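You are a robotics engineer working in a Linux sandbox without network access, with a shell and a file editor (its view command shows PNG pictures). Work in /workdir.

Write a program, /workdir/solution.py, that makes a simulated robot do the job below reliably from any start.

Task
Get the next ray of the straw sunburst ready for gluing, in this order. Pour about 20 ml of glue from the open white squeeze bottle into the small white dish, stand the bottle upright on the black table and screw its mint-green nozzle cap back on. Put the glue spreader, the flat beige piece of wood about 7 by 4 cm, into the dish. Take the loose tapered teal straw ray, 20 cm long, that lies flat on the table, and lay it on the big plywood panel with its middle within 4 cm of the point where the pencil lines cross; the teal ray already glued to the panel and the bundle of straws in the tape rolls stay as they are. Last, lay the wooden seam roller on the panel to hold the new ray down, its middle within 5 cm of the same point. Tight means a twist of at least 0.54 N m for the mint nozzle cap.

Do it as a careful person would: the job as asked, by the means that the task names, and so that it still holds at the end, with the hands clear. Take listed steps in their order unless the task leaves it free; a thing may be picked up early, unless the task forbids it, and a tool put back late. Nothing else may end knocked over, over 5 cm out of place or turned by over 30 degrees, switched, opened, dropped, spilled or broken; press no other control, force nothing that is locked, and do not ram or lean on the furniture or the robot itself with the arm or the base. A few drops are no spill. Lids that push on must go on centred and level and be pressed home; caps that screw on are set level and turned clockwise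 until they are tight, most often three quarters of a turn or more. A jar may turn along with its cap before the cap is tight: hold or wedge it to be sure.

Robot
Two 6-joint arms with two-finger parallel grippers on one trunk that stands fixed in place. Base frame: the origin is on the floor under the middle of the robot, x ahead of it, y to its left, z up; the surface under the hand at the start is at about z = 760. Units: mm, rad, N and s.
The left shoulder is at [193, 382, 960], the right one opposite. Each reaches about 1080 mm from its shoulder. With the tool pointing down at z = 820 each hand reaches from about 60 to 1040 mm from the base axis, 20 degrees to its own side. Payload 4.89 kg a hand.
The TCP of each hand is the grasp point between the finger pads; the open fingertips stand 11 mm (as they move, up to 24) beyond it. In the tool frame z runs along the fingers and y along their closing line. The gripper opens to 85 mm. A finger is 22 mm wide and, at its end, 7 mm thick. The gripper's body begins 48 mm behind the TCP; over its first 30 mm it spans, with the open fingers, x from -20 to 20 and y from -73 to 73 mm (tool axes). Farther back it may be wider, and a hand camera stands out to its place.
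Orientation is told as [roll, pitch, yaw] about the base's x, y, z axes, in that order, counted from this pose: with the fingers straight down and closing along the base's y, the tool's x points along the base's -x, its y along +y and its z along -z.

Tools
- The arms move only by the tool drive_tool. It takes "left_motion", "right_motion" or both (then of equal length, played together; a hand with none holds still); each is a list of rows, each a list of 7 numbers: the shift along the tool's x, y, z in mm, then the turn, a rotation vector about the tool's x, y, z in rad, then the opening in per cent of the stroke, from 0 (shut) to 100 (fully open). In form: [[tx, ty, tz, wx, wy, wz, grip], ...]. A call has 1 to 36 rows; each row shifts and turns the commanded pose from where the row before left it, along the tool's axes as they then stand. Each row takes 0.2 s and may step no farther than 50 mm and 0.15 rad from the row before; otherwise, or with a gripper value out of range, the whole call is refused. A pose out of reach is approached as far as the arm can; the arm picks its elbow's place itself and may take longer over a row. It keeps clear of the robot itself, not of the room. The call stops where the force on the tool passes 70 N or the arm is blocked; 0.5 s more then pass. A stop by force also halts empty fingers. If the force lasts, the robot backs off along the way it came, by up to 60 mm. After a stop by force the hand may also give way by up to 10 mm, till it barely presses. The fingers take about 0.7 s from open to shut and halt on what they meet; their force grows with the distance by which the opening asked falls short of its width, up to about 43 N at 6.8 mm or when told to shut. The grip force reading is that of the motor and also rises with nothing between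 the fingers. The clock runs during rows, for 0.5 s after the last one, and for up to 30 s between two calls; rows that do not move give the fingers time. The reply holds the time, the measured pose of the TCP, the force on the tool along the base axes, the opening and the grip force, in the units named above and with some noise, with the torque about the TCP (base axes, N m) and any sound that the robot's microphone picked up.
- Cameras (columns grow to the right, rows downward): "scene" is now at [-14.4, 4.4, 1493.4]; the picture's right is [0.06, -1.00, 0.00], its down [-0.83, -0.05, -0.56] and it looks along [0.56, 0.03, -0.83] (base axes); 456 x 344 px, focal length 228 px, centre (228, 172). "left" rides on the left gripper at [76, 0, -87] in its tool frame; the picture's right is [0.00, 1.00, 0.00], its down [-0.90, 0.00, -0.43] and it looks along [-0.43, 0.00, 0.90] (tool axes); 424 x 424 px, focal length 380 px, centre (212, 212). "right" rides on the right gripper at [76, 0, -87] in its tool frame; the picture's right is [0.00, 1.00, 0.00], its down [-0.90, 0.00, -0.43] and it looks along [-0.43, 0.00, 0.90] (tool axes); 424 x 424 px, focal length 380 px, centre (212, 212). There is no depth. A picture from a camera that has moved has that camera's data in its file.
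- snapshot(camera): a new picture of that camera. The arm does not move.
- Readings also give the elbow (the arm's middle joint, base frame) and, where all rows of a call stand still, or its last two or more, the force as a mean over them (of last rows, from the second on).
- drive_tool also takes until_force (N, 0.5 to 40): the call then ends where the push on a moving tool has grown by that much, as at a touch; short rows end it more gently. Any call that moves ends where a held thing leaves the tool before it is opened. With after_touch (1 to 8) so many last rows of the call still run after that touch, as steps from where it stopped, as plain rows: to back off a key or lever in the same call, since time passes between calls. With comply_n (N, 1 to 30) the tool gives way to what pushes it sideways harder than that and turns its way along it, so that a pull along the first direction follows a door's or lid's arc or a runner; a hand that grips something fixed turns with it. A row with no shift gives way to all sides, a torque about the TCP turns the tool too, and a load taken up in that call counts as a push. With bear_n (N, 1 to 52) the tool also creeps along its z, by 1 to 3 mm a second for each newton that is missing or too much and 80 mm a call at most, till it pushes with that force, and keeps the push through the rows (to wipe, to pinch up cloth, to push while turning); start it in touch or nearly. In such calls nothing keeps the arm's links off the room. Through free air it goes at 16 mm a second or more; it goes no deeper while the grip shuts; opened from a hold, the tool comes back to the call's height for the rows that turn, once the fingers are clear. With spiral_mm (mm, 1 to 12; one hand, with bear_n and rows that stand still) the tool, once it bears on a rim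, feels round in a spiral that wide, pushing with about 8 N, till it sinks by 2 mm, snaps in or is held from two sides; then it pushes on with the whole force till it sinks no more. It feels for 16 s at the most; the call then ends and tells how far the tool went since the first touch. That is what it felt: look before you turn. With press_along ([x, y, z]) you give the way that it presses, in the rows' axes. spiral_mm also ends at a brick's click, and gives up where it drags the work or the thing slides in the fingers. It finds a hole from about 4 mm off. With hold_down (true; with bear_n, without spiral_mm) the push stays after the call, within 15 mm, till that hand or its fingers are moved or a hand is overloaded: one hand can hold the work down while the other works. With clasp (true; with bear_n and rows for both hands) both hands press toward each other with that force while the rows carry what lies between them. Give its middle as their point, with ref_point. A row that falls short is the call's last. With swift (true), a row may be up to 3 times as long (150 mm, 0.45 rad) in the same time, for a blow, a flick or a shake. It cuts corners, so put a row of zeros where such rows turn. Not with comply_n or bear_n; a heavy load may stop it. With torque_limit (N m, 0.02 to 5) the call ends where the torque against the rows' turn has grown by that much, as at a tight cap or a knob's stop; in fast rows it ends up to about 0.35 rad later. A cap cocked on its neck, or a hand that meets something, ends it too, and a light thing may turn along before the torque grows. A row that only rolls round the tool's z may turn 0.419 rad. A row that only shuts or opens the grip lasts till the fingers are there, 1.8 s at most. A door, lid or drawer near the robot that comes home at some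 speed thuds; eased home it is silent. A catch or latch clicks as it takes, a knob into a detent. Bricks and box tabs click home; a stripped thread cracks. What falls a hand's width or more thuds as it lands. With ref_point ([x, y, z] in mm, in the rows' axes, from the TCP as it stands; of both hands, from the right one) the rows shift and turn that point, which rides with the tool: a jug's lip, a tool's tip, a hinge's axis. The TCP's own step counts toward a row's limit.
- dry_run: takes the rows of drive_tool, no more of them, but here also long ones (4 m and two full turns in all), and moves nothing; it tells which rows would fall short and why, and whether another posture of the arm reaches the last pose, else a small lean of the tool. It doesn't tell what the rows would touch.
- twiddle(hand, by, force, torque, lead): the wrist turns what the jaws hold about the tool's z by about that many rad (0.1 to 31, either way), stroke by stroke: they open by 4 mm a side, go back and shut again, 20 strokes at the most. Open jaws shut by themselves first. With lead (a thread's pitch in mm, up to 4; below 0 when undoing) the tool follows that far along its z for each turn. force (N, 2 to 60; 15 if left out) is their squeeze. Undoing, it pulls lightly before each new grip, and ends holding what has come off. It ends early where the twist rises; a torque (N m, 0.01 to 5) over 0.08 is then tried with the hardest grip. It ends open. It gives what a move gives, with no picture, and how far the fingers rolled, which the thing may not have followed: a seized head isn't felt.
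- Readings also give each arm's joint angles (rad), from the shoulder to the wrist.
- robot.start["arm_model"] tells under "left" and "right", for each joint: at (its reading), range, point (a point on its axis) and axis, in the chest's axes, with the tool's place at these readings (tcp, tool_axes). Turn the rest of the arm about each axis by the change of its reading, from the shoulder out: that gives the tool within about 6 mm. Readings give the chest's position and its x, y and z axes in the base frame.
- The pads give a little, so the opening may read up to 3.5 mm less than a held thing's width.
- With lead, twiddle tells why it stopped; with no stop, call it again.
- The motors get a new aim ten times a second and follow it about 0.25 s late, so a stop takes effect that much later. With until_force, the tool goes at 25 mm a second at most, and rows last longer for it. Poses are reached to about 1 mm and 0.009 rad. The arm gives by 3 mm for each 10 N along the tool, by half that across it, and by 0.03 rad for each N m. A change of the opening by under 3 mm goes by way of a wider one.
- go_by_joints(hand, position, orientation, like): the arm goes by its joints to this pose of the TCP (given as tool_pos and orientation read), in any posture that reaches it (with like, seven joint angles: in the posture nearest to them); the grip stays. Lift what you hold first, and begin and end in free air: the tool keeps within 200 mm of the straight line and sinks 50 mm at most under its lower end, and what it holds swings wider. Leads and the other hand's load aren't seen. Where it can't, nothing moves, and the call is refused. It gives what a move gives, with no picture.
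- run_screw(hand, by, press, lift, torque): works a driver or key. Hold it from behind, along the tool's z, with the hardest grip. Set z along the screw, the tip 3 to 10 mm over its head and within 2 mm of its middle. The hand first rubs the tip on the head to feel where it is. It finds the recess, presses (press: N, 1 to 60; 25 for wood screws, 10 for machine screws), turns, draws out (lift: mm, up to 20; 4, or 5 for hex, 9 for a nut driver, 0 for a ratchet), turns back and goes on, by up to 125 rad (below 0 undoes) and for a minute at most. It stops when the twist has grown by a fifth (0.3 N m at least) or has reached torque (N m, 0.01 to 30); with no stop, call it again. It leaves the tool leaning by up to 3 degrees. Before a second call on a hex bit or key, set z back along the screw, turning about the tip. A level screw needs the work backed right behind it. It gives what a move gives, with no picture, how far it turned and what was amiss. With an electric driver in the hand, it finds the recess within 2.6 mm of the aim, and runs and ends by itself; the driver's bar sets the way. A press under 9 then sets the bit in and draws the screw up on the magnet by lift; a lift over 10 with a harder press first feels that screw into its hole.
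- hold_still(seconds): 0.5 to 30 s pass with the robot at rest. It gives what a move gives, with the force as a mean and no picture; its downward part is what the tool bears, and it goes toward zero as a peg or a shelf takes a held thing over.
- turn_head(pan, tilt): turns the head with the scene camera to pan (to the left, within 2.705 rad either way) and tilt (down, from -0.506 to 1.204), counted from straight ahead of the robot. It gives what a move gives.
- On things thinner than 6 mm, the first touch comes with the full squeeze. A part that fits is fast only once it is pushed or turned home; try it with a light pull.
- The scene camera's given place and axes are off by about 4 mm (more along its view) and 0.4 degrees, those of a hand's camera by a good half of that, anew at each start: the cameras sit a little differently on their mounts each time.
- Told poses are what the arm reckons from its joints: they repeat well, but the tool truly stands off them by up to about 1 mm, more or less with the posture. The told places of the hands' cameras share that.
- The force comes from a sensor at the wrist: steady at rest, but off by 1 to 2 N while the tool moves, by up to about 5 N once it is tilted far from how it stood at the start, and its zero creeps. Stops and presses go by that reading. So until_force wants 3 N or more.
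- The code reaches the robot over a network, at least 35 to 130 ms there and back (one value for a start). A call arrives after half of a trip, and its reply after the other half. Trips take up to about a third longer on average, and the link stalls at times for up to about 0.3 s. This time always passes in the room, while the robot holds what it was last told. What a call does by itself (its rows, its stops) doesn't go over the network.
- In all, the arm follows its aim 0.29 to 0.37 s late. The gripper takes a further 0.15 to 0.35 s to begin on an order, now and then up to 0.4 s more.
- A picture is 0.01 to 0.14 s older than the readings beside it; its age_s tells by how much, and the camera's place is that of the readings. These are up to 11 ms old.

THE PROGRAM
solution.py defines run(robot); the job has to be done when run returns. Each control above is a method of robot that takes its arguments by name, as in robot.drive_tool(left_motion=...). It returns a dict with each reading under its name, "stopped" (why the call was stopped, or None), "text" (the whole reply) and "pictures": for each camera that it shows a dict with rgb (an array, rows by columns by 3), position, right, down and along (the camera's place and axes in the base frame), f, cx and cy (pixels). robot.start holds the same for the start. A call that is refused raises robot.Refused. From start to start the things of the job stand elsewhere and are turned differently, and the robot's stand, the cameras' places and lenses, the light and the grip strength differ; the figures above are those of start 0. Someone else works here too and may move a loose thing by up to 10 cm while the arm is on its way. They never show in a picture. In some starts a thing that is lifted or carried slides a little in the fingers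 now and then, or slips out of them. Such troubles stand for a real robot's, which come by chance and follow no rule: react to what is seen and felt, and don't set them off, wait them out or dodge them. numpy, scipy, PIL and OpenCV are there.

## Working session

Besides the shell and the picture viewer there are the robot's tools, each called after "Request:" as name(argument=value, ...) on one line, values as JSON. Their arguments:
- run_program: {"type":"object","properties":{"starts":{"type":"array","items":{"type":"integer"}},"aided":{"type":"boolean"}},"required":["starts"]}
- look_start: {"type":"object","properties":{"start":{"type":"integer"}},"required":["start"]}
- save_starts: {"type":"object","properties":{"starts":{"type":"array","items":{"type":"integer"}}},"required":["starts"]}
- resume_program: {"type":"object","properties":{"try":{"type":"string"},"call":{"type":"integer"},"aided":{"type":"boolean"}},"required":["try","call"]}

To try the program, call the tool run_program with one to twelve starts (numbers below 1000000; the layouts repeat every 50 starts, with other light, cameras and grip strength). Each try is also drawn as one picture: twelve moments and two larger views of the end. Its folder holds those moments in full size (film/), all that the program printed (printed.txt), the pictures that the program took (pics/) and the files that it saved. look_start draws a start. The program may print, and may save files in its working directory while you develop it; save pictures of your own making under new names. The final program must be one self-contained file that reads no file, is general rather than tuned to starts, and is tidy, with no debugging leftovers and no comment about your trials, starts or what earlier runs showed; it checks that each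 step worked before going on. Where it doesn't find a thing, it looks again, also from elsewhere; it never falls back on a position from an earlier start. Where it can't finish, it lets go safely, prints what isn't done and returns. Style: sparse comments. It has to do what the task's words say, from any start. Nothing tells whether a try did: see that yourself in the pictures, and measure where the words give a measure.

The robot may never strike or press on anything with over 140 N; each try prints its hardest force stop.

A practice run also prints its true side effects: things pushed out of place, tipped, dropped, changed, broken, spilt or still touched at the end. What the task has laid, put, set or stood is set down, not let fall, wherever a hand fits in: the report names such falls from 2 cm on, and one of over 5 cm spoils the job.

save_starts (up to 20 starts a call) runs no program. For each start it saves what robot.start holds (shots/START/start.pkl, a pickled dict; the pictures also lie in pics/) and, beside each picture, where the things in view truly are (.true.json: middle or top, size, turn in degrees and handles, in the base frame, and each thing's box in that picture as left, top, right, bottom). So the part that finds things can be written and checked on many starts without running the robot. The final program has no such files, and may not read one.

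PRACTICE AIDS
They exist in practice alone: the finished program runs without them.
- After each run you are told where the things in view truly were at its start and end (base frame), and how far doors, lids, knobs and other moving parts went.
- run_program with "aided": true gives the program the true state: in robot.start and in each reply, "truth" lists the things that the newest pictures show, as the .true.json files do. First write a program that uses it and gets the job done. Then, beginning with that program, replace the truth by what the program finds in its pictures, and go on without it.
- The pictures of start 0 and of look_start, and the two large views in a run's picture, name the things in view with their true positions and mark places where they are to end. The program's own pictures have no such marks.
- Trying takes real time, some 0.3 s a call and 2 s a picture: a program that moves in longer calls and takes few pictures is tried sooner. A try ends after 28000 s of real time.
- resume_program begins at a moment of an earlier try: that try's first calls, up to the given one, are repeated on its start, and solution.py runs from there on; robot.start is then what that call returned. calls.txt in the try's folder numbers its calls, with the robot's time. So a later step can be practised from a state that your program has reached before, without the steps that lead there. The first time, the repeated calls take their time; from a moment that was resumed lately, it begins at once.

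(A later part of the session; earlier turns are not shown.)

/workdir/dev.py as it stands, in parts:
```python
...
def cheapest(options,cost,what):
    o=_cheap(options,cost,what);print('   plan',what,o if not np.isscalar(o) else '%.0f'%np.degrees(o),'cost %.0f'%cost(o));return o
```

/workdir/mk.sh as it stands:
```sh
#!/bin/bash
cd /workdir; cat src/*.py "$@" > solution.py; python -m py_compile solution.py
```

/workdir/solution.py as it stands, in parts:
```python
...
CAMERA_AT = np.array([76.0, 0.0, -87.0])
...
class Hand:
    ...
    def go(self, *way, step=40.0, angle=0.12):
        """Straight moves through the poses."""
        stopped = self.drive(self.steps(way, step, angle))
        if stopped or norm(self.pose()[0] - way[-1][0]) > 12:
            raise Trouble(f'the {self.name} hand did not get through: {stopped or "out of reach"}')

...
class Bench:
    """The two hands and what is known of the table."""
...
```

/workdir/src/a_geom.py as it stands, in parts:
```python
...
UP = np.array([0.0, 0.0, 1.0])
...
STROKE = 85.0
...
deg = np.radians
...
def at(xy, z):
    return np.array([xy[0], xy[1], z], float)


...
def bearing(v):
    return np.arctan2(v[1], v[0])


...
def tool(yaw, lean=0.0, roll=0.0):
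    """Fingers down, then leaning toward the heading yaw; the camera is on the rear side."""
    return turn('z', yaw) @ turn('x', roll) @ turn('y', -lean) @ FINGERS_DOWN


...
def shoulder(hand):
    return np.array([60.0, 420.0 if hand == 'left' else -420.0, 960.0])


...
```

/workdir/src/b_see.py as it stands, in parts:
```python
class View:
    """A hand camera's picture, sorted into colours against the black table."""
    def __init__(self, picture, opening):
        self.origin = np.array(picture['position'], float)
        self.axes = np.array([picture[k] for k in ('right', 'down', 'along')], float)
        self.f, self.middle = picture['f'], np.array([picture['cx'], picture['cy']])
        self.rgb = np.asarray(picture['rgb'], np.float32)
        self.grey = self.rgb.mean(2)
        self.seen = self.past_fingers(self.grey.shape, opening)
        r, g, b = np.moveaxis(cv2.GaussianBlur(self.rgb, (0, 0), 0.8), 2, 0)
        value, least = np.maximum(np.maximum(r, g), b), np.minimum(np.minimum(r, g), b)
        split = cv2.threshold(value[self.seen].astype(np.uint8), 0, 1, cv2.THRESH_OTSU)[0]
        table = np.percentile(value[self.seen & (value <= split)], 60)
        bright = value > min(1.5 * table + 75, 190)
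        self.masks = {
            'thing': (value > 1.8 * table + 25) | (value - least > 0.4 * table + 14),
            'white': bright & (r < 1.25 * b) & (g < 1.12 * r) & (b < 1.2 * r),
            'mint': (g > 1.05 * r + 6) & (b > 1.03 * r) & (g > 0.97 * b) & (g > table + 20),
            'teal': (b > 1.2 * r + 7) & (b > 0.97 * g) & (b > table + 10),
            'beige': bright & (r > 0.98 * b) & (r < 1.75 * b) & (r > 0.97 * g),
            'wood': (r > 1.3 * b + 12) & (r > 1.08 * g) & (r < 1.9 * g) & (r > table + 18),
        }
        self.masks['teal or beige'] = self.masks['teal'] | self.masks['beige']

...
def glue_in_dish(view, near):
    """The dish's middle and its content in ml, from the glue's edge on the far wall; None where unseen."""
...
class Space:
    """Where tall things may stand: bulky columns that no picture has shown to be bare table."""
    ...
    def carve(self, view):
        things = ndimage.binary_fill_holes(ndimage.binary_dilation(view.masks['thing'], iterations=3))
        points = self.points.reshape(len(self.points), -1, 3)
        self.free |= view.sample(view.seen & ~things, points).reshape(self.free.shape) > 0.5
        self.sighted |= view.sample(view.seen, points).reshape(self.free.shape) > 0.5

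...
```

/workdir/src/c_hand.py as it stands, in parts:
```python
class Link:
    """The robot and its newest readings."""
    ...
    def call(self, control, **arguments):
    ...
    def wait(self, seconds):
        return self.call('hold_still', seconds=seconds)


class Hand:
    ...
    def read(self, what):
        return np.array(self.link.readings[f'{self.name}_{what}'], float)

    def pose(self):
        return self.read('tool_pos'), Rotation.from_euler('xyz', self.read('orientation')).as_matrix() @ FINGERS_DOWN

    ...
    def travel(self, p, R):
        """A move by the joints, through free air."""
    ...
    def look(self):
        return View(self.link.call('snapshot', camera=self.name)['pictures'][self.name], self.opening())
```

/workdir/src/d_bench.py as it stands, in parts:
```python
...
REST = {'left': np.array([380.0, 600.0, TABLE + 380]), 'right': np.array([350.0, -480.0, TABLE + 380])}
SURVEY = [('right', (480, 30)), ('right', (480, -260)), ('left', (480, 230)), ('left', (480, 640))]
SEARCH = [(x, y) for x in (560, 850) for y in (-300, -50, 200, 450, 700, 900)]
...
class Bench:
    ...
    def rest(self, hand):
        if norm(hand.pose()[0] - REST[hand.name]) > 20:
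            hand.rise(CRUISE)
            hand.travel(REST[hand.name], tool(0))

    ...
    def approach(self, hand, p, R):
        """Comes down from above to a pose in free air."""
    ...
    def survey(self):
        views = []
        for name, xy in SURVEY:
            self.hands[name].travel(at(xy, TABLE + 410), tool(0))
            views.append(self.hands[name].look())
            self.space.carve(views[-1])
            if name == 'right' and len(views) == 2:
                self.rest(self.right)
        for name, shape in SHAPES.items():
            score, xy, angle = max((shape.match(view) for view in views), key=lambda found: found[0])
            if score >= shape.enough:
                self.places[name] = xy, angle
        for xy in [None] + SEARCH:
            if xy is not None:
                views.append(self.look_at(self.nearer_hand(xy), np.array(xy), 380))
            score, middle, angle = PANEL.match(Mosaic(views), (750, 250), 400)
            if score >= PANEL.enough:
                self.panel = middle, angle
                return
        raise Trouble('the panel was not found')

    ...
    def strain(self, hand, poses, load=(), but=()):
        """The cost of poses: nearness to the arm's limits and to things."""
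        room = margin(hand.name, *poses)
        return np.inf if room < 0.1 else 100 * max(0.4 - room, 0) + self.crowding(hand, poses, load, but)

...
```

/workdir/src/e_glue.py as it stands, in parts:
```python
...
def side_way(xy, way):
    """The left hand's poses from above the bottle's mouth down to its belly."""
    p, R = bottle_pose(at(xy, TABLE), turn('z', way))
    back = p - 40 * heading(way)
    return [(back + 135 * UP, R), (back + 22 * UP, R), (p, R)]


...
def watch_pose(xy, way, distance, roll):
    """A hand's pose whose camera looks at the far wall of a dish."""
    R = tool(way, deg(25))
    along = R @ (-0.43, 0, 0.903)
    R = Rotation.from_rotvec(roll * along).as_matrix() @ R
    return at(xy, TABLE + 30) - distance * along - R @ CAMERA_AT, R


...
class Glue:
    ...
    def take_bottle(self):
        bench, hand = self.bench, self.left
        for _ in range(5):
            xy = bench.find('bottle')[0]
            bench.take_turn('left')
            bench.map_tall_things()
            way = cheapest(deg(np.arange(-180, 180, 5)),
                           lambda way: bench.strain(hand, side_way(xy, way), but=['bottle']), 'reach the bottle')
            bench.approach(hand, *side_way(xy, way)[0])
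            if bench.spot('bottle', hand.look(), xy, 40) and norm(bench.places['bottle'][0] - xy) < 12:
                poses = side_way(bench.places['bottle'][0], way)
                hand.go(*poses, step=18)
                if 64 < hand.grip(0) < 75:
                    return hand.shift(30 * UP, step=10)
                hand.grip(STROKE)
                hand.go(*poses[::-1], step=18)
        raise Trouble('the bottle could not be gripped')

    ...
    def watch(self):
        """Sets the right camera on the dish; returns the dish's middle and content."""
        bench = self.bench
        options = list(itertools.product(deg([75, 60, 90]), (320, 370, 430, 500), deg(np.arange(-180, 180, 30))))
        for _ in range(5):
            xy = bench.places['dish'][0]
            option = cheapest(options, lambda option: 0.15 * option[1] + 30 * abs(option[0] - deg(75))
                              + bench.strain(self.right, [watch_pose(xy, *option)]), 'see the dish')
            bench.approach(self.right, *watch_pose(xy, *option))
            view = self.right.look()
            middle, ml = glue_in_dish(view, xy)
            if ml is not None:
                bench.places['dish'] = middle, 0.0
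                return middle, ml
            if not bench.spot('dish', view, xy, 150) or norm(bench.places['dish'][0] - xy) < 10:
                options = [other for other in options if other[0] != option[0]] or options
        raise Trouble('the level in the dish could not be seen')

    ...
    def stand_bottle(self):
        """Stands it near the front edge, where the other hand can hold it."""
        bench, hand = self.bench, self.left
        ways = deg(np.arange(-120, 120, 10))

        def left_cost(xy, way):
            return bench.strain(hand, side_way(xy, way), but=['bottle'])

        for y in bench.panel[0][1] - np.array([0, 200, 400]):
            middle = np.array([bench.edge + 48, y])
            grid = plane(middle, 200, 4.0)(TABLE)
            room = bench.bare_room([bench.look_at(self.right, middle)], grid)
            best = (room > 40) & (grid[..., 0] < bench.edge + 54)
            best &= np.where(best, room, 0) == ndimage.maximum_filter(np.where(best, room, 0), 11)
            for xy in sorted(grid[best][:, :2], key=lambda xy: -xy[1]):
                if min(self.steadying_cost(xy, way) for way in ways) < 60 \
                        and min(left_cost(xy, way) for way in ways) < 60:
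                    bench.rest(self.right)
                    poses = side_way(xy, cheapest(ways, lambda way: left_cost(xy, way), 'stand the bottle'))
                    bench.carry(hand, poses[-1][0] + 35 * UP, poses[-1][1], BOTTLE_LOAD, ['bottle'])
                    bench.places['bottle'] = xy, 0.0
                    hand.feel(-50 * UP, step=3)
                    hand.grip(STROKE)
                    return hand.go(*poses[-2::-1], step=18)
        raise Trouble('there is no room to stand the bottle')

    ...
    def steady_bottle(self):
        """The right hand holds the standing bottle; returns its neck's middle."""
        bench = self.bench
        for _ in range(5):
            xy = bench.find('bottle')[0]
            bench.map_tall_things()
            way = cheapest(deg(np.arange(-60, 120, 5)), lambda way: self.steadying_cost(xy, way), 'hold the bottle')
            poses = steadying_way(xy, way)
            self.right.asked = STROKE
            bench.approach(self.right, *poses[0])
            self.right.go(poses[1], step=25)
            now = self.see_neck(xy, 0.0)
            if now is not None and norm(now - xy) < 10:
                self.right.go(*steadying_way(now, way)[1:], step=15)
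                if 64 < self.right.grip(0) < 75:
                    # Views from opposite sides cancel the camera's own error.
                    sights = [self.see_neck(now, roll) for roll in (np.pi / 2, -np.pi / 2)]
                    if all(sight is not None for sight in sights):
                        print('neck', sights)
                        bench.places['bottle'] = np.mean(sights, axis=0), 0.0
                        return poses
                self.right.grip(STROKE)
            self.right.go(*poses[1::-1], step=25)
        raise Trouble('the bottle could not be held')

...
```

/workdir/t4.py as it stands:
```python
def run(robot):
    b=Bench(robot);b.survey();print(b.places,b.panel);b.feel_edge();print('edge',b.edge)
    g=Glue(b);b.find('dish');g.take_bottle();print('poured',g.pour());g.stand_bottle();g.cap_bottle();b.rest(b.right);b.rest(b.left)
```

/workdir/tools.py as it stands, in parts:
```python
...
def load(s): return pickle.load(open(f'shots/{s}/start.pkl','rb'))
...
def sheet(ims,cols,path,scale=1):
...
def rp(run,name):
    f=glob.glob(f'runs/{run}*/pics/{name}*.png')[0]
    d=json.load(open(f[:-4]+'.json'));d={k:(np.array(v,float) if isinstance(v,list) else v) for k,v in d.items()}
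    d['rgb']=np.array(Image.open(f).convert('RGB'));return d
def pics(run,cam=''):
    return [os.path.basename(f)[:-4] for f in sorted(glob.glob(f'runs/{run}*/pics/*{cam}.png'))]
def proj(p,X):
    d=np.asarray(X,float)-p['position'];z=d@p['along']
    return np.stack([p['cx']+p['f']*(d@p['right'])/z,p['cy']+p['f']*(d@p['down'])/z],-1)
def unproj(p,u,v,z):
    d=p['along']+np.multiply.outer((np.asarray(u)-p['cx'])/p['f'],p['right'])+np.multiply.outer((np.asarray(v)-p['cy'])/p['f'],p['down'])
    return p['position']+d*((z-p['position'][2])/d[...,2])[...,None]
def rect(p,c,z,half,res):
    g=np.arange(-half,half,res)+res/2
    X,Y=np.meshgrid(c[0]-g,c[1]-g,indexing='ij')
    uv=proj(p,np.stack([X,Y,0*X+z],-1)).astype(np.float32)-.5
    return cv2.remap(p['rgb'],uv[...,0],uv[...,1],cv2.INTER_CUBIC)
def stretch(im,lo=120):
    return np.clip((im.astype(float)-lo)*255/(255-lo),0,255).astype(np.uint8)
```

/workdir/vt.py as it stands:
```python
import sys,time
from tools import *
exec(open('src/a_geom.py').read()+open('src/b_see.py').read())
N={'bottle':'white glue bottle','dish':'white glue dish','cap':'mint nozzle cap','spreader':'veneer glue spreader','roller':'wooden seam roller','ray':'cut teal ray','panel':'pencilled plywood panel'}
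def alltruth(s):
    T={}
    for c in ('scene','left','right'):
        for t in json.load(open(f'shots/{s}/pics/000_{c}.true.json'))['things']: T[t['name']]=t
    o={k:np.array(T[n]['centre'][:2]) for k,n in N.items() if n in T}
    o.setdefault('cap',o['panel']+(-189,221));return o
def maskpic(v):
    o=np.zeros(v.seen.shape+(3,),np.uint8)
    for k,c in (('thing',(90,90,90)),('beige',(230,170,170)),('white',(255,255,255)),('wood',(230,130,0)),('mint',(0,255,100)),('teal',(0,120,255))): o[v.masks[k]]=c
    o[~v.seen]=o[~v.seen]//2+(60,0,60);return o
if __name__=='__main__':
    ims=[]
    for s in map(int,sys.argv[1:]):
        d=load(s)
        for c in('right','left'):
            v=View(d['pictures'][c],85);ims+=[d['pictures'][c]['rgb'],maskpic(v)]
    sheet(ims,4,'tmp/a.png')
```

```bash
cd /workdir; python -c "
from tools import *
import glob
T={}
for f in glob.glob('shots/*/pics/*.true.json'):
    s=int(f.split('/')[1])
    if s in (0,13,20,27):
        for t in json.load(open(f))['things']:
            if any(w in t['name'] for w in ('press','table')): T[(s,t['name'])]={a:b for a,b in t.items() if a not in('box','name')}
for k in sorted(T): print(k,T[k])
ims=[rp('014',n)['rgb'] for n in pics('014')];print(pics('014'))
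sheet(ims[:12],4,'tmp/a.png',.9)
"
```

```text
(0, 'black work table') {'top': [760.0, 250.0, 760.0], 'size': [1800.0, 580.0], 'yaw': 90.0}
(0, 'press platen') {'centre': [585.0, 985.0, 858.0], 'moves': 'slides', 'axis': [0.0, 0.0, -1.0], 'now': 0.0, 'shut_open': [0.0, 58.0]}
(13, 'black work table') {'top': [810.0, 250.0, 760.0], 'size': [1800.0, 580.0], 'yaw': 90.0}
(20, 'black work table') {'top': [710.0, 250.0, 760.0], 'size': [1800.0, 580.0], 'yaw': 90.0}
(20, 'press platen') {'centre': [535.0, 985.0, 858.0], 'moves': 'slides', 'axis': [0.0, 0.0, -1.0], 'now': 0.0, 'shut_open': [0.0, 58.0]}
(27, 'black work table') {'top': [710.0, 250.0, 760.0], 'size': [1800.0, 580.0], 'yaw': 90.0}
['000_left', '000_right', '000_scene', '002_right', '004_right', '009_left', '011_left', '028_left', '032_left', '036_left', '044_right']
```

View /workdir/tmp/a.png

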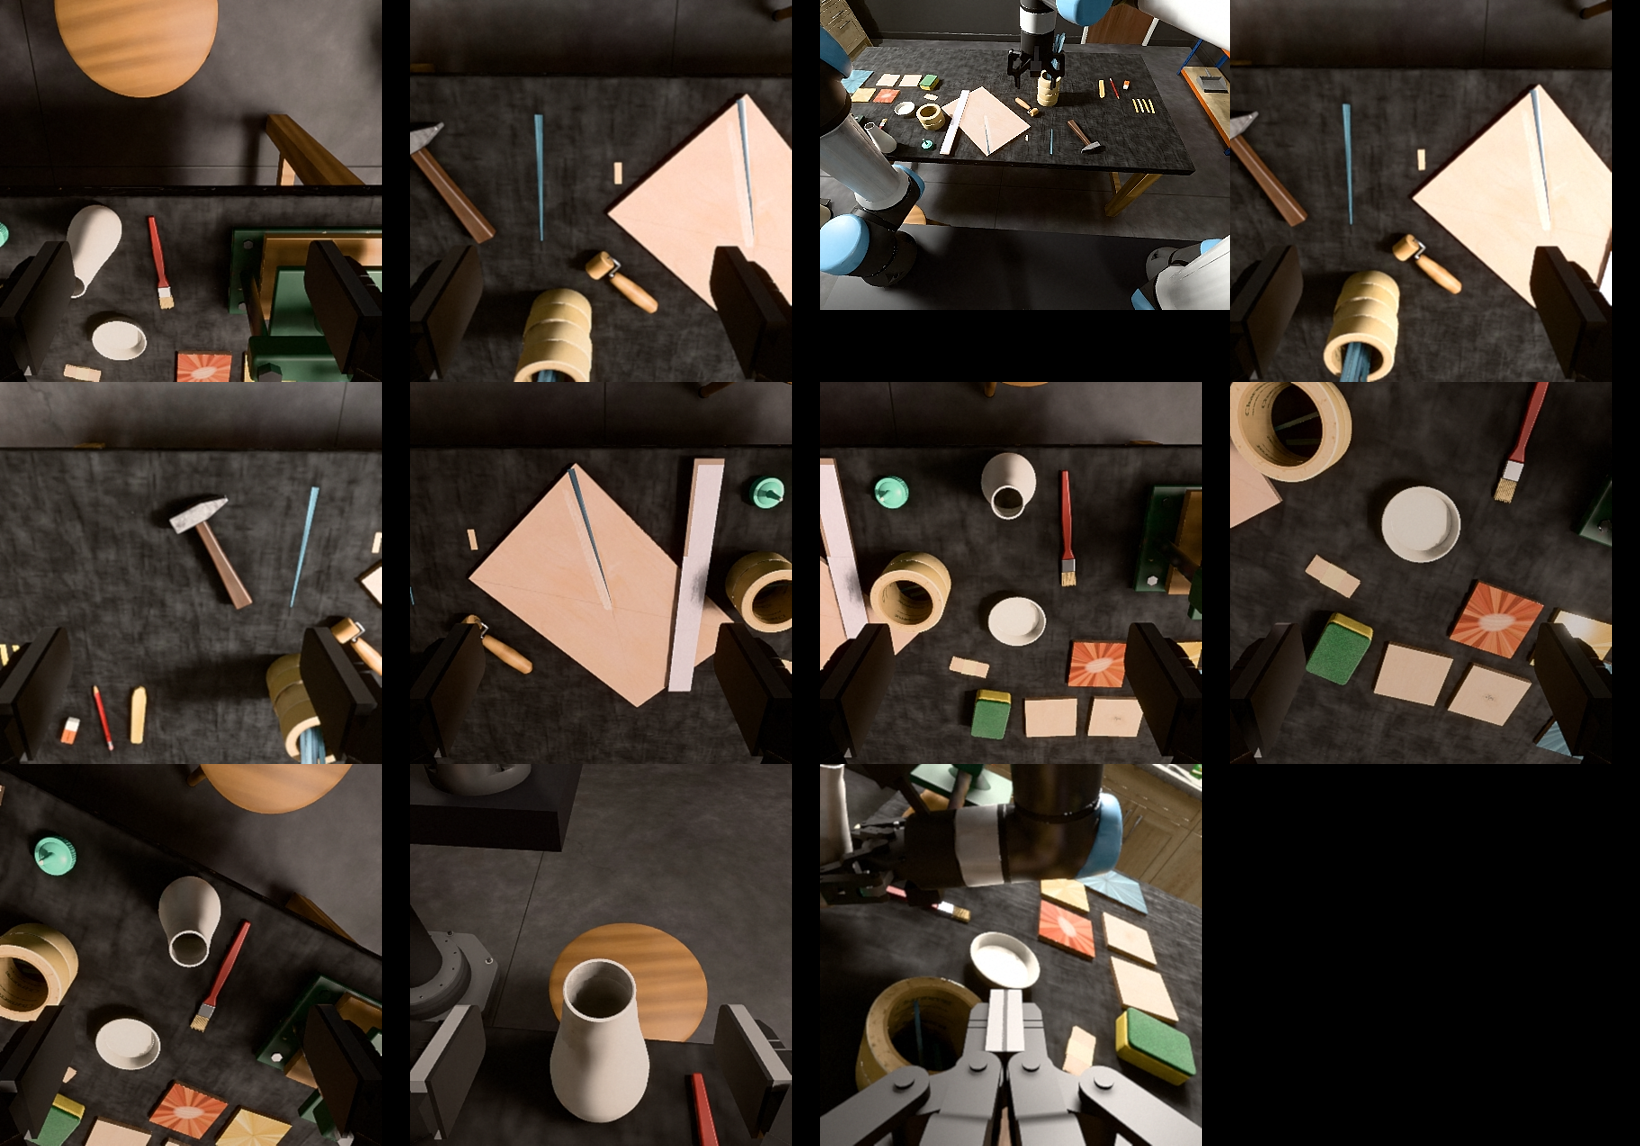

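```bash
cd /workdir; cut -c1-220 runs/013_start0/printed.txt | head -14; python -c "
from tools import *
p=rp('014','002');print(unproj(p,np.array([100,200,300]),np.array([76,79,82]),760).round())
a=rect(p,(560,0),760,200,.6)
p=rp('014','000_left');b=rect(p,(600,900),760,250,.75)
f=glob.glob('runs/014_start0/film/*');f.sort();print(f)
sheet([(255*(a/255)**.6).astype(np.uint8),(255*(b/255)**.6).astype(np.uint8),cv2.resize(np.array(Image.open(f[-1]).convert('RGB')),(667,500))],3,'tmp/a.png',.8)
"
```

```text
  [4 t8] right.feel [] -> True [574.6 -78.8 784.8] 0.0
   [5] truth ray [523. -76. 760.] None None 1.0
None [497.4 -74.4 784.8] [1.9 1.  4.6]
  corners [[622.0, -80.0, 760.0], [423.0, -67.0, 760.0], [422.0, -76.0, 760.0], [622.0, -81.0, 760.0]] [523.0, -76.0, 760.0]
[0.9  1.12 1.26 0.81 2.55 1.57]
  corners [[622.0, -80.0, 760.0], [423.0, -67.0, 760.0], [422.0, -76.0, 760.0], [622.0, -81.0, 760.0]] [523.0, -76.0, 760.0]
  corners [[622.0, -80.0, 760.0], [423.0, -67.0, 760.0], [422.0, -76.0, 760.0], [622.0, -81.0, 760.0]] [523.0, -76.0, 760.0]
  [11 t23] right.grip [0] -> 1.1 [429.2 -52.1 761. ] 1.1
  corners [[622.0, -79.0, 760.0], [423.0, -67.0, 761.0], [422.0, -76.0, 761.0], [622.0, -80.0, 760.0]] [523.0, -76.0, 761.0]
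   [12] truth ray [524. -84. 785.] None None 1.0
  corners [[621.0, -89.0, 763.0], [426.0, -70.0, 796.0], [425.0, -79.0, 796.0], [621.0, -91.0, 763.0]] [524.0, -83.0, 785.0]
   [13] truth ray [524. -68. 792.] None None 1.0
  corners [[621.0, -44.0, 787.0], [426.0, -71.0, 806.0], [426.0, -74.0, 799.0], [621.0, -45.0, 786.0]] [524.0, -66.0, 796.0]
   [14] truth ray [719. 252. 811.] None None 1.0
[[ 456. -110.  760.]
 [ 459.   14.  760.]
 [ 462.  139.  760.]]
['runs/014_start0/film/00_0s.png', 'runs/014_start0/film/01_7s.png', 'runs/014_start0/film/02_13s.png', 'runs/014_start0/film/03_35s.png', 'runs/014_start0/film/04_40s.png', 'runs/014_start0/film/05_46s.png', 'runs/014_start0/film/06_51s.png', 'runs/014_start0/film/07_58s.png', 'runs/014_start0/film/08_63s.png', 'runs/014_start0/film/09_79s.png', 'runs/014_start0/film/10_84s.png', 'runs/014_start0/film/11_84s.png']
```

View /workdir/tmp/a.png

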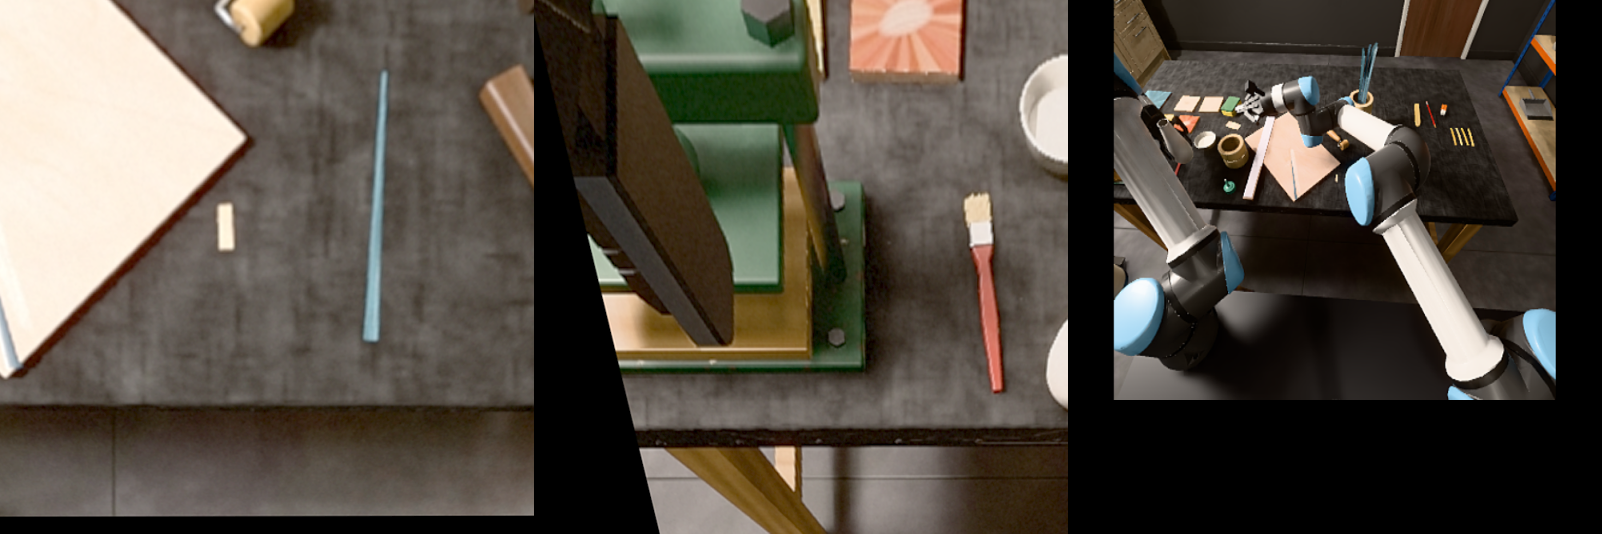

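```bash
cd /workdir
python - <<'E'
s=open('src/b_see.py').read()
s=s.replace("(value - least > 0.4 * table + 14),","(value - least > 0.4 * table + 14) | (g > 1.35 * r + 5),")
open('src/b_see.py','w').write(s)
s=open('src/d_bench.py').read()
s=s.replace("""SURVEY = [('right', (480, 30)), ('right', (480, -260)), ('left', (480, 230)), ('left', (480, 640))]""",
"""SURVEY = {'right': [(480, 30), (480, -260)], 'left': [(480, 230), (480, 900), (480, 620)]}""")
s=s.replace("""        for name, xy in SURVEY:
            self.hands[name].travel(at(xy, TABLE + 410), tool(0))
            views.append(self.hands[name].look())
            self.space.carve(views[-1])
            if name == 'right' and len(views) == 2:
                self.rest(self.right)
""","""        for name, stops in SURVEY.items():
            for xy in stops:
                self.hands[name].travel(at(xy, TABLE + 410), tool(0))
                views.append(self.hands[name].look())
                self.space.carve(views[-1])
""")
open('src/d_bench.py','w').write(s)
s=open('src/e_glue.py').read()
s=s.replace("""            way = cheapest(deg(np.arange(-180, 180, 5)),
                           lambda way: bench.strain(hand, side_way(xy, way), but=['bottle']), 'reach the bottle')""",
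"""            way = cheapest(bearing(xy - shoulder('left')[:2]) - deg(np.arange(30, 110, 5)),
                           lambda way: bench.strain(hand, side_way(xy, way), but=['bottle']), 'reach the bottle')""")
s=s.replace("""        ways = deg(np.arange(-120, 120, 10))

        def left_cost(xy, way):
            return bench.strain(hand, side_way(xy, way), but=['bottle'])
""","""        ways = deg(np.arange(-120, 120, 10))

        def left_cost(xy, way):
            return bench.strain(hand, side_way(xy, way), but=['bottle']) if way < 0 else np.inf
""")
s=s.replace("""            bench.approach(self.right, *watch_pose(xy, *option))""","""            self.right.asked = STROKE
            bench.approach(self.right, *watch_pose(xy, *option))""")
open('src/e_glue.py','w').write(s)
s=open('dev.py').read()
s+='''
_upd=Space.update
def _u(self,*a):
    _upd(self,*a);solid=self.clearance==0;h=(solid*np.arange(1,17)).max(2)[::-1,::-1]
    im=cv2.applyColorMap((h*14).astype(np.uint8),cv2.COLORMAP_TURBO);im[h==0]=0
    self.k=getattr(self,'k',0)+1;cv2.imwrite('map%d.png'%self.k,im.repeat(5,0).repeat(5,1))
Space.update=_u
'''
open('dev.py','w').write(s)
E
./mk.sh dev.py t4.py
```

```text
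(no output)
```

Request:
run_program(starts=[0], aided=true)

```text
start 0: the program crashed; ended at 267 s after 184 calls; force stops 0; side effects: none; picture: runs/015_start0/film.png
truly, at the start (base frame, mm): white glue bottle middle [491.0, 637.0, 833.0], turned 23.0 degrees; white glue dish middle [720.0, 650.0, 774.0], turned 90.0 degrees; black work table top [760.0, 250.0, 760.0], turned 90.0 degrees; veneer glue spreader middle [835.0, 563.0, 762.0], turned 73.0 degrees; cut teal ray middle [600.0, -80.0, 760.0], its own corners [[700.0, -84.0, 760.0], [500.0, -71.0, 760.0], [500.0, -80.0, 760.0], [700.0, -85.0, 760.0]], 100% lying open; pencilled plywood panel middle [699.0, 249.0, 765.0], turned 135.0 degrees; wooden seam roller middle [780.0, 59.0, 773.0], turned 135.0 degrees; veneer slip middle [584.0, 34.0, 760.0], turned 92.0 degrees; press platen middle [585.0, 985.0, 858.0], slid to 0.0 (shut 0.0, open 58.0); seam roller wheel middle [738.0, 8.0, 775.0], turned to -1.4 degrees (shut 0.0, open 360.0); small hammer middle [604.0, -205.0, 771.0], turned 28.0 degrees
truly, at the end (base frame, mm): white glue bottle middle [502.0, 312.0, 833.0], turned -19.0 degrees; white glue dish middle [720.0, 650.0, 774.0], turned 90.0 degrees; black work table top [760.0, 250.0, 760.0], turned 90.0 degrees; veneer glue spreader middle [835.0, 563.0, 762.0], turned 73.0 degrees; cut teal ray middle [600.0, -80.0, 760.0], its own corners [[700.0, -84.0, 760.0], [500.0, -71.0, 760.0], [500.0, -80.0, 760.0], [700.0, -85.0, 760.0]], 100% lying open; pencilled plywood panel middle [699.0, 249.0, 765.0], turned 135.0 degrees; wooden seam roller middle [780.0, 59.0, 773.0], turned 135.0 degrees; mint nozzle cap middle [510.0, 470.0, 786.0], turned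 90.0 degrees; veneer slip middle [584.0, 34.0, 760.0], turned 92.0 degrees; masking tape roll middle [656.0, 490.0, 814.0], turned -70.0 degrees; masking tape roll middle [850.0, -60.0, 886.0], turned 70.0 degrees; white straightedge middle [672.0, 380.0, 773.0], turned 90.0 degrees; seam roller wheel middle [738.0, 8.0, 775.0], turned to -1.4 degrees (shut 0.0, open 360.0); straw sliver middle [654.0, 489.0, 787.0], its own corners [[674.0, 456.0, 760.0], [632.0, 518.0, 817.0], [635.0, 520.0, 817.0], [677.0, 458.0, 760.0]], 100% lying open; long teal straw middle [877.0, -50.0, 884.0], its own corners [[823.0, -42.0, 760.0], [944.0, -67.0, 1001.0], [944.0, -59.0, 1001.0], [823.0, -34.0, 761.0]], 82% lying open; long teal straw middle [880.0, -51.0, 887.0], its own corners [[823.0, -43.0, 760.0], [952.0, -68.0, 1004.0], [952.0, -59.0, 1005.0], [824.0, -34.0, 761.0]], 86% lying open
truly, parts that move: press platen slides from 0 (shut) to 58 (open) mm: 0 at the start, 0 to 0 on the way, 0 at the end; seam roller wheel turns from 0 (shut) to 360 (open) degrees: -1.4 at the start, -1.4 to -1.4 on the way, -1.4 at the end; press hand wheel turns from 0 (shut) to 2088 (open) degrees: 0 at the start, 0 to 0 on the way, 0 at the end
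th bottle [642. 679. 849.] 53.0 74 L [614.4, 692.5, 842.9] R [667.9, 393.4, 972.1]
settled 14.994783774672783
   [146] truth bottle [644. 678. 838.] 63.0 87 L [615.5, 692.2, 838.6] R [668.1, 393.1, 972.0]
  tilt 87.6 t 192.2 14.994783774672783
  tilt 88.0 t 194.6 14.994783774672783
  tilt 88.4 t 197.1 14.994783774672783
  tilt 88.8 t 199.6 16.799834004880125
  tilt 88.8 t 202.1 17.254077148462024
  tilt 88.8 t 204.5 18.166151134436312
  tilt 89.2 t 207.2 19.08301919079996
   [167] truth bottle [643. 679. 848.] 54.0 75 L [614.8, 692.1, 842.7] R [668.0, 393.3, 972.0]
settled 19.54325492236859
   [170] truth bottle [695. 654. 875.] 26.0 0 L [691.9, 655.9, 842.8] R [668.1, 393.4, 971.9]
poured 19.54325492236859
   plan stand the bottle -70 cost 2
   plan carry it (np.float64(-0.7829458240191451), -180, 0) cost 36
   [176] truth bottle [502. 312. 868.] -19.0 0 L [501.1, 315.5, 836.9] R [349.8, -480.1, 1138.1]
   [177] truth bottle [503. 312. 833.] -19.0 0 L [501.9, 315.4, 801.7] R [349.8, -480.0, 1138.2]
  [177 t249] left.feel [] -> True [501.9 315.4 801.7] 69.5
  [178 t250] left.grip [85.0] -> 84.7 [501.9 315.4 801.7] 84.7
   match ['bottle'] 0.81 [502. 313.] 0
   plan hold the bottle -25 cost 0
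Traceback (most recent call last):
  File "solution.py", line 953, in run
    g=Glue(b);b.find('dish');g.take_bottle();print('poured',g.pour());g.stand_bottle();g.cap_bottle();b.rest(b.right);b.rest(b.left)
                                                                                       ~~~~~~~~~~~~^^
  File "solution.py", line 898, in cap_bottle
    poses = self.steady_bottle()
  File "solution.py", line 825, in steady_bottle
    bench.approach(self.right, *poses[0])
    ~~~~~~~~~~~~~~^^^^^^^^^^^^^^^^^^^^^^^
  File "solution.py", line 527, in approach
    hand.travel(next((up for up in ups if margin(hand.name, (up, R)) > 0.08), p), R)
    ~~~~~~~~~~~^^^^^^^^^^^^^^^^^^^^^^^^^^^^^^^^^^^^^^^^^^^^^^^^^^^^^^^^^^^^^^^^^^^^^
  File "solution.py", line 463, in travel
    self.go(*way, (p, R), step=48, angle=0.145)
    ~~~~~~~^^^^^^^^^^^^^^^^^^^^^^^^^^^^^^^^^^^^
  File "solution.py", line 445, in go
    raise Trouble(f'the {self.name} hand did not get through: {stopped or "out of reach"}')
<run_path>.Trouble: the right hand did not get through: out of reach
```

```bash
cd /workdir; grep -v "^   \[" runs/015_start0/printed.txt | cut -c1-150 | head -70; ls runs/015_start0; tail -n 8 runs/015_start0/calls.txt | cut -c1-200
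```

```text
   match [] 0.90 [703.33 250.  ] 46
{'bottle': (array([490.88, 637.68]), 0.0), 'dish': (array([720.05, 649.85]), 0.0), 'cap': (array([509.95, 466.89]), 0.0), 'spreader': (array([833.38, 
  [14 t40] right.feel [] -> False [427.  -19.5 772.6] 0.0
  [15 t42] right.feel [] -> True [439.  -19.6 772.2] 0.0
edge 450.0
   match ['dish'] 0.85 [720.71 651.18] 0
   match ['bottle'] 0.97 [490.38 637.68] 0
   plan reach the bottle -28 cost 0
   match ['bottle'] 0.94 [491.88 638.68] 0
  [30 t71] left.grip [0] -> 69.5 [489.1 640.2 801.7] 69.5
   plan see the dish (np.float64(1.3089969389957472), 430, np.float64(2.6179938779914944)) cost 64
   plan pour -25 cost 0
   plan carry it (np.float64(0.05778936061693098), 0, 35) cost 32
settled 0.40884870053386635
  tilt 78.4 t 90.9 -0.40771615638231395
  tilt 78.8 t 93.4 -0.40771615638231395
  tilt 79.2 t 95.9 -0.40771615638231395
  tilt 79.6 t 98.4 -0.40771615638231395
  tilt 80.0 t 100.8 -0.40771615638231395
  tilt 80.4 t 103.3 -0.40771615638231395
  tilt 80.8 t 105.8 -0.40771615638231395
  tilt 81.2 t 108.2 -0.8143013394092691
  tilt 81.6 t 110.7 -0.40771615638231395
  tilt 82.0 t 113.2 -0.40771615638231395
  tilt 82.4 t 115.7 -0.40771615638231395
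  tilt 82.8 t 118.2 -0.40771615638231395
  tilt 83.2 t 120.6 -0.40771615638231395
  tilt 83.6 t 123.1 -0.40771615638231395
  tilt 84.0 t 125.6 -0.40771615638231395
  tilt 84.4 t 128.1 -0.40771615638231395
  tilt 84.8 t 130.5 -0.40771615638231395
  tilt 85.2 t 133.0 -0.40771615638231395
  tilt 85.6 t 135.5 0.40884870053386635
  tilt 86.0 t 137.9 0.8188315160156847
  tilt 86.4 t 140.4 -5.605679383883171
  tilt 86.8 t 142.9 -2.0272867563216934
  tilt 87.2 t 145.3 1.2299500172418263
  tilt 87.2 t 147.8 9.693233074404475
  tilt 87.2 t 150.2 10.565064829282598
  tilt 87.2 t 152.7 11.88160499403898
  tilt 87.2 t 155.2 12.32280267412687
  tilt 87.2 t 157.6 13.208733896834296
  tilt 87.6 t 160.2 14.099390074892732
  tilt 87.6 t 162.7 14.994783774672783
  tilt 87.6 t 165.2 15.894927562544993
  tilt 87.6 t 167.7 16.799834004880125
  tilt 87.6 t 170.1 12.765178451459896
  tilt 88.0 t 172.6 13.208733896834296
  tilt 88.4 t 175.1 18.623985118421338
settled 14.994783774672783
  tilt 87.6 t 192.2 14.994783774672783
  tilt 88.0 t 194.6 14.994783774672783
  tilt 88.4 t 197.1 14.994783774672783
  tilt 88.8 t 199.6 16.799834004880125
  tilt 88.8 t 202.1 17.254077148462024
  tilt 88.8 t 204.5 18.166151134436312
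  tilt 89.2 t 207.2 19.08301919079996
settled 19.54325492236859
poured 19.54325492236859
   plan stand the bottle -70 cost 2
   plan carry it (np.float64(-0.7829458240191451), -180, 0) cost 36
  [177 t249] left.feel [] -> True [501.9 315.4 801.7] 69.5
  [178 t250] left.grip [85.0] -> 84.7 [501.9 315.4 801.7] 84.7
   match ['bottle'] 0.81 [502. 313.] 0
   plan hold the bottle -25 cost 0
Traceback (most recent call last):
calls.txt
film
film.png
map1.png
map2.png
pics
printed.txt
solution.py
177 248.6 s drive_tool
178 250.0 s drive_tool
179 252.8 s drive_tool
180 254.1 s drive_tool
181 259.3 s drive_tool
182 260.3 s drive_tool
183 260.4 s snapshot
184 266.8 s drive_tool
```

```bash
cd /workdir; cat > g.py <<'E'
from vt import *
run=sys.argv[1];ns=pics(run,'right');ims=[]
for n in ns[3:]:
    p=rp(run,n);v=View(p,85);m,ml=glue_in_dish(v,np.array([720,651.]))
    if ml is None: continue
    u=proj(p,at(m,780)).astype(int);im=np.ascontiguousarray(stretch(p['rgb'][u[1]-48:u[1]+48,u[0]-54:u[0]+54],90))
    im=cv2.resize(im,None,fx=2.5,fy=2.5,interpolation=cv2.INTER_CUBIC);cv2.putText(im,'%s %.1f'%(n[:3],ml),(3,18),0,.6,(255,0,0),2);ims.append(im)
k=eval(sys.argv[2]);sheet([ims[i] for i in k],6,'tmp/a.png')
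E
python g.py 015 "[0,1,19,20,21,22,23,24,25,26,28,31,33,34,36,37,44,45]"
```

```text
(no output)
```

View /workdir/tmp/a.png

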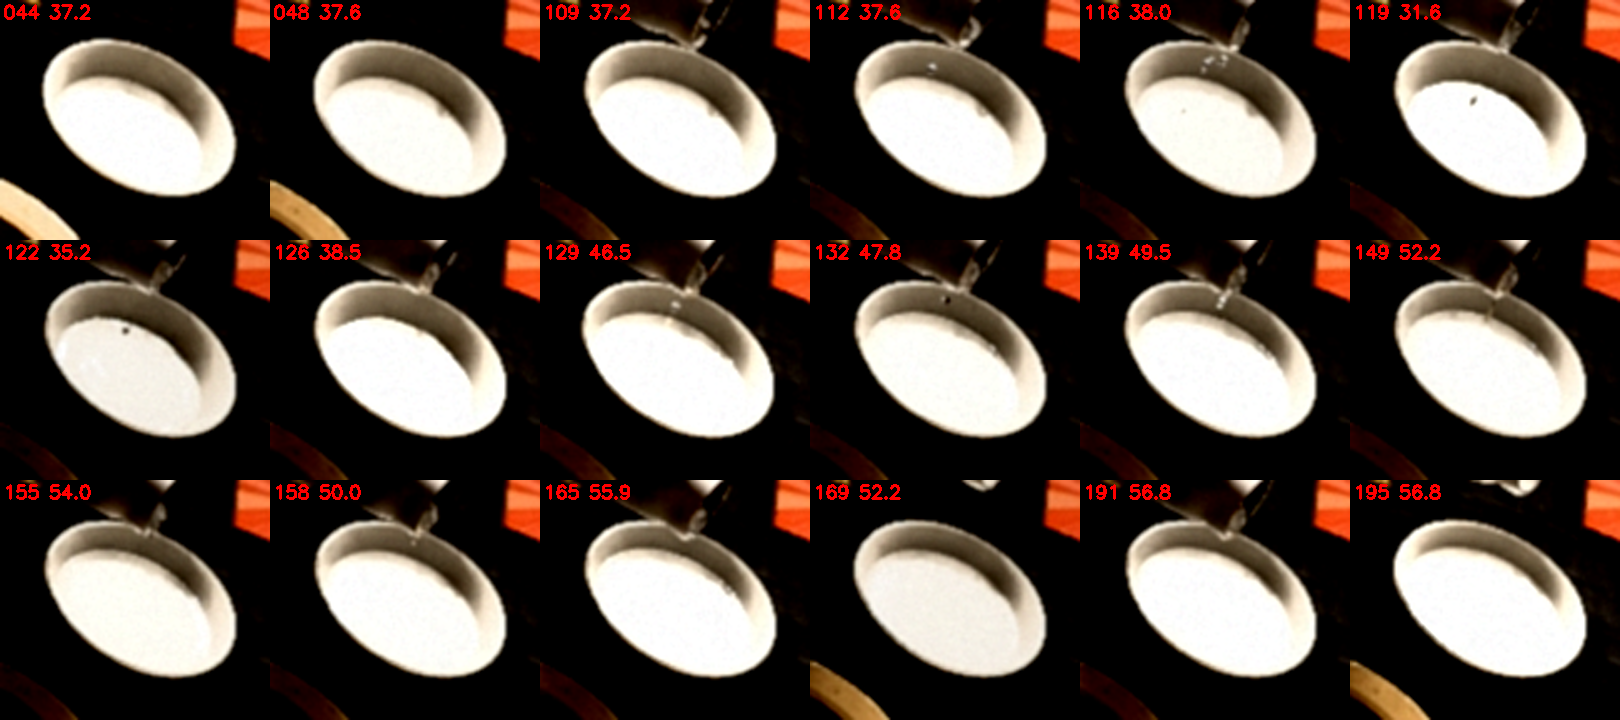

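```bash
cd /workdir
cat > w.py <<'E'
def run(robot):
    l=Link(robot);h=Hand(l,'left');h.asked=0
    p,R=h.pose();F=[]
    def f(): return l.wait(0.5)['left_mean force'][2]
    def rows(*r): l.call('drive_tool',left_motion=[[*map(float,R.T@(z*UP)),0,0,0,g] for z,g in r])
    rows((0,92),(0,92));F.append(f())
    for i in range(30):
        rows((0,0),(0,0),(0,0),(0,0),(4,0),(0,0));F.append(f())
        rows((-4,0),(0,0),(0,92),(0,92),(0,92));F.append(f())
    F=np.array(F);d=F[1::2]-(F[:-1:2]+F[2::2])/2
    print(d.round(2),'mean %.3f +- %.3f'%(d.mean(),d.std()/np.sqrt(len(d))),h.pose()[0],p)
E
cat src/a_geom.py src/b_see.py src/c_hand.py w.py > solution.py
python - <<'E'
import numpy as np
B=np.array([(0,28),(10,31.5),(20,34),(35,35.5),(45,35),(55,33),(70,29.5),(90,25.3),(110,21.7),(128,18.5),(132,17.3),(146,17.3)])
for w in (1.5,2.3):
  z=np.arange(w,146,.1);r=np.interp(z,*B.T)-w;o=[]
  for th in (84,85,86,87,88,89,90,92):
    t=np.radians(th);c=np.clip(((17.3-w)-(146-z)*np.cos(t)/np.sin(t))/r,-1,1)
    o.append((r*r*(np.arccos(c)-c*np.sqrt(1-c*c))).sum()*.1/1000)
  print(np.round(o,1))
E
```

```text
[109.8  99.6  89.4  79.5  69.9  60.5  51.5  34.7]
[107.   97.   87.2  77.6  68.3  59.2  50.4  34.1]
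```

Request:
resume_program(try="015_start0", call=30)

```text
start 0: the program ran to its end; ended at 280 s after 122 calls; force stops 0; side effects: none; picture: runs/016_start0/film.png
truly, at the start (base frame, mm): white glue bottle middle [491.0, 637.0, 833.0], turned 23.0 degrees; white glue dish middle [720.0, 650.0, 774.0], turned 90.0 degrees; black work table top [760.0, 250.0, 760.0], turned 90.0 degrees; veneer glue spreader middle [835.0, 563.0, 762.0], turned 73.0 degrees; cut teal ray middle [600.0, -80.0, 760.0], its own corners [[700.0, -84.0, 760.0], [500.0, -71.0, 760.0], [500.0, -80.0, 760.0], [700.0, -85.0, 760.0]], 100% lying open; pencilled plywood panel middle [699.0, 249.0, 765.0], turned 135.0 degrees; wooden seam roller middle [780.0, 59.0, 773.0], turned 135.0 degrees; veneer slip middle [584.0, 34.0, 760.0], turned 92.0 degrees; press platen middle [585.0, 985.0, 858.0], slid to 0.0 (shut 0.0, open 58.0); seam roller wheel middle [738.0, 8.0, 775.0], turned to -1.4 degrees (shut 0.0, open 360.0); small hammer middle [604.0, -205.0, 771.0], turned 28.0 degrees
truly, at the end (base frame, mm): white glue bottle middle [497.0, 636.0, 833.0], turned 21.0 degrees; white glue dish middle [720.0, 650.0, 774.0], turned 90.0 degrees; black work table top [760.0, 250.0, 760.0], turned 90.0 degrees; veneer glue spreader middle [835.0, 563.0, 762.0], turned 73.0 degrees; cut teal ray middle [600.0, -80.0, 760.0], its own corners [[700.0, -84.0, 760.0], [500.0, -71.0, 760.0], [500.0, -80.0, 760.0], [700.0, -85.0, 760.0]], 100% lying open; pencilled plywood panel middle [699.0, 249.0, 765.0], turned 135.0 degrees; wooden seam roller middle [780.0, 59.0, 773.0], turned 135.0 degrees; red glue brush middle [570.0, 725.0, 764.0], turned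 6.0 degrees; mint nozzle cap middle [510.0, 470.0, 786.0], turned 90.0 degrees; masking tape roll middle [656.0, 490.0, 814.0], turned -70.0 degrees; masking tape roll middle [656.0, 489.0, 778.0], turned 160.0 degrees; white straightedge middle [672.0, 380.0, 773.0], turned 90.0 degrees; press platen middle [585.0, 985.0, 858.0], slid to 0.0 (shut 0.0, open 58.0); rust straw coaster middle [825.0, 800.0, 765.0], turned 88.0 degrees; golden straw coaster middle [825.0, 930.0, 765.0], turned 92.0 degrees
truly, parts that move: press platen slides from 0 (shut) to 58 (open) mm: 0 at the start, 0 to 0 on the way, 0 at the end; seam roller wheel turns from 0 (shut) to 360 (open) degrees: -1.4 at the start, -1.4 to -1.4 on the way, -1.4 at the end
[-2.13 -2.24 -2.12 -1.96 -2.19 -2.06 -1.86 -2.2  -2.18 -2.07 -2.2  -1.91
 -1.76 -2.08 -2.33 -2.48 -2.08 -2.08 -1.94 -1.99 -2.35 -2.07 -2.08 -2.48
 -2.02 -2.17 -2.22 -1.89 -1.76 -2.1 ] mean -2.098 +- 0.032 [489.9 640.7 801.9] [489.2 640.2 801.6]
```

Request:
resume_program(try="015_start0", call=177)

```text
start 0: the program ran to its end; ended at 456 s after 122 calls; force stops 0; side effects: none; picture: runs/017_start0/film.png
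truly, at the start (base frame, mm): white glue bottle middle [491.0, 637.0, 833.0], turned 23.0 degrees; white glue dish middle [720.0, 650.0, 774.0], turned 90.0 degrees; black work table top [760.0, 250.0, 760.0], turned 90.0 degrees; veneer glue spreader middle [835.0, 563.0, 762.0], turned 73.0 degrees; cut teal ray middle [600.0, -80.0, 760.0], its own corners [[700.0, -84.0, 760.0], [500.0, -71.0, 760.0], [500.0, -80.0, 760.0], [700.0, -85.0, 760.0]], 100% lying open; pencilled plywood panel middle [699.0, 249.0, 765.0], turned 135.0 degrees; wooden seam roller middle [780.0, 59.0, 773.0], turned 135.0 degrees; veneer slip middle [584.0, 34.0, 760.0], turned 92.0 degrees; press platen middle [585.0, 985.0, 858.0], slid to 0.0 (shut 0.0, open 58.0); seam roller wheel middle [738.0, 8.0, 775.0], turned to -1.4 degrees (shut 0.0, open 360.0); small hammer middle [604.0, -205.0, 771.0], turned 28.0 degrees
truly, at the end (base frame, mm): white glue bottle middle [504.0, 308.0, 833.0], turned -21.0 degrees; white glue dish middle [720.0, 650.0, 774.0], turned 90.0 degrees; black work table top [760.0, 250.0, 760.0], turned 90.0 degrees; veneer glue spreader middle [835.0, 563.0, 762.0], turned 73.0 degrees; cut teal ray middle [600.0, -80.0, 760.0], its own corners [[700.0, -84.0, 760.0], [500.0, -71.0, 760.0], [500.0, -80.0, 760.0], [700.0, -85.0, 760.0]], 100% lying open; pencilled plywood panel middle [699.0, 249.0, 765.0], turned 135.0 degrees; wooden seam roller middle [780.0, 59.0, 773.0], turned 135.0 degrees; white straightedge middle [672.0, 380.0, 773.0], turned 90.0 degrees; masking tape roll middle [656.0, 490.0, 814.0], turned -70.0 degrees; masking tape roll middle [656.0, 489.0, 778.0], turned 160.0 degrees; seam roller wheel middle [738.0, 8.0, 775.0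], turned to -1.4 degrees (shut 0.0, open 360.0); red glue brush middle [570.0, 725.0, 764.0], turned 6.0 degrees
truly, parts that move: press platen slides from 0 (shut) to 58 (open) mm: 0 at the start, 0 to 0 on the way, 0 at the end; seam roller wheel turns from 0 (shut) to 360 (open) degrees: -1.4 at the start, -1.4 to -1.4 on the way, -1.4 at the end
[-1.84 -1.92 -1.91 -1.63 -1.71 -1.84 -2.05 -1.72 -1.6  -1.78 -2.22 -2.1
 -1.83 -1.93 -1.83 -1.77 -1.72 -1.96 -2.06 -2.22 -2.3  -2.57 -2.22 -1.82
 -1.83 -1.82 -1.61 -1.8  -1.85 -1.96] mean -1.914 +- 0.040 [502.  315.7 801.4] [501.8 315.3 801.8]
```

```bash
cd /workdir; cat > w2.py <<'E'
def run(robot):
    b=Bench(robot);h=b.left;D=np.array([720,650.]);b.rest(b.right)
    for way,dist in((deg(60),190),):
        p,R=watch_pose(D,way,dist,0);b.approach(h,p+30*UP,R);h.go((p,R));v=h.look();print(glue_in_dish(v,D),p)
    b.approach(h,at(D,TABLE+90),tool(0));h.look()
    R=tool(0,deg(-25));b.approach(h,at(D,TABLE+190)-R@CAMERA_AT,R);h.look()
E
cat src/*.py w2.py > solution.py; sed -n 16,24p runs/015_start0/calls.txt
```

```text
16 43.0 s drive_tool
17 44.4 s drive_tool
18 46.3 s drive_tool
19 51.5 s drive_tool
20 54.7 s drive_tool
21 55.6 s drive_tool
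22 55.7 s snapshot
23 58.4 s drive_tool
24 59.3 s drive_tool
```

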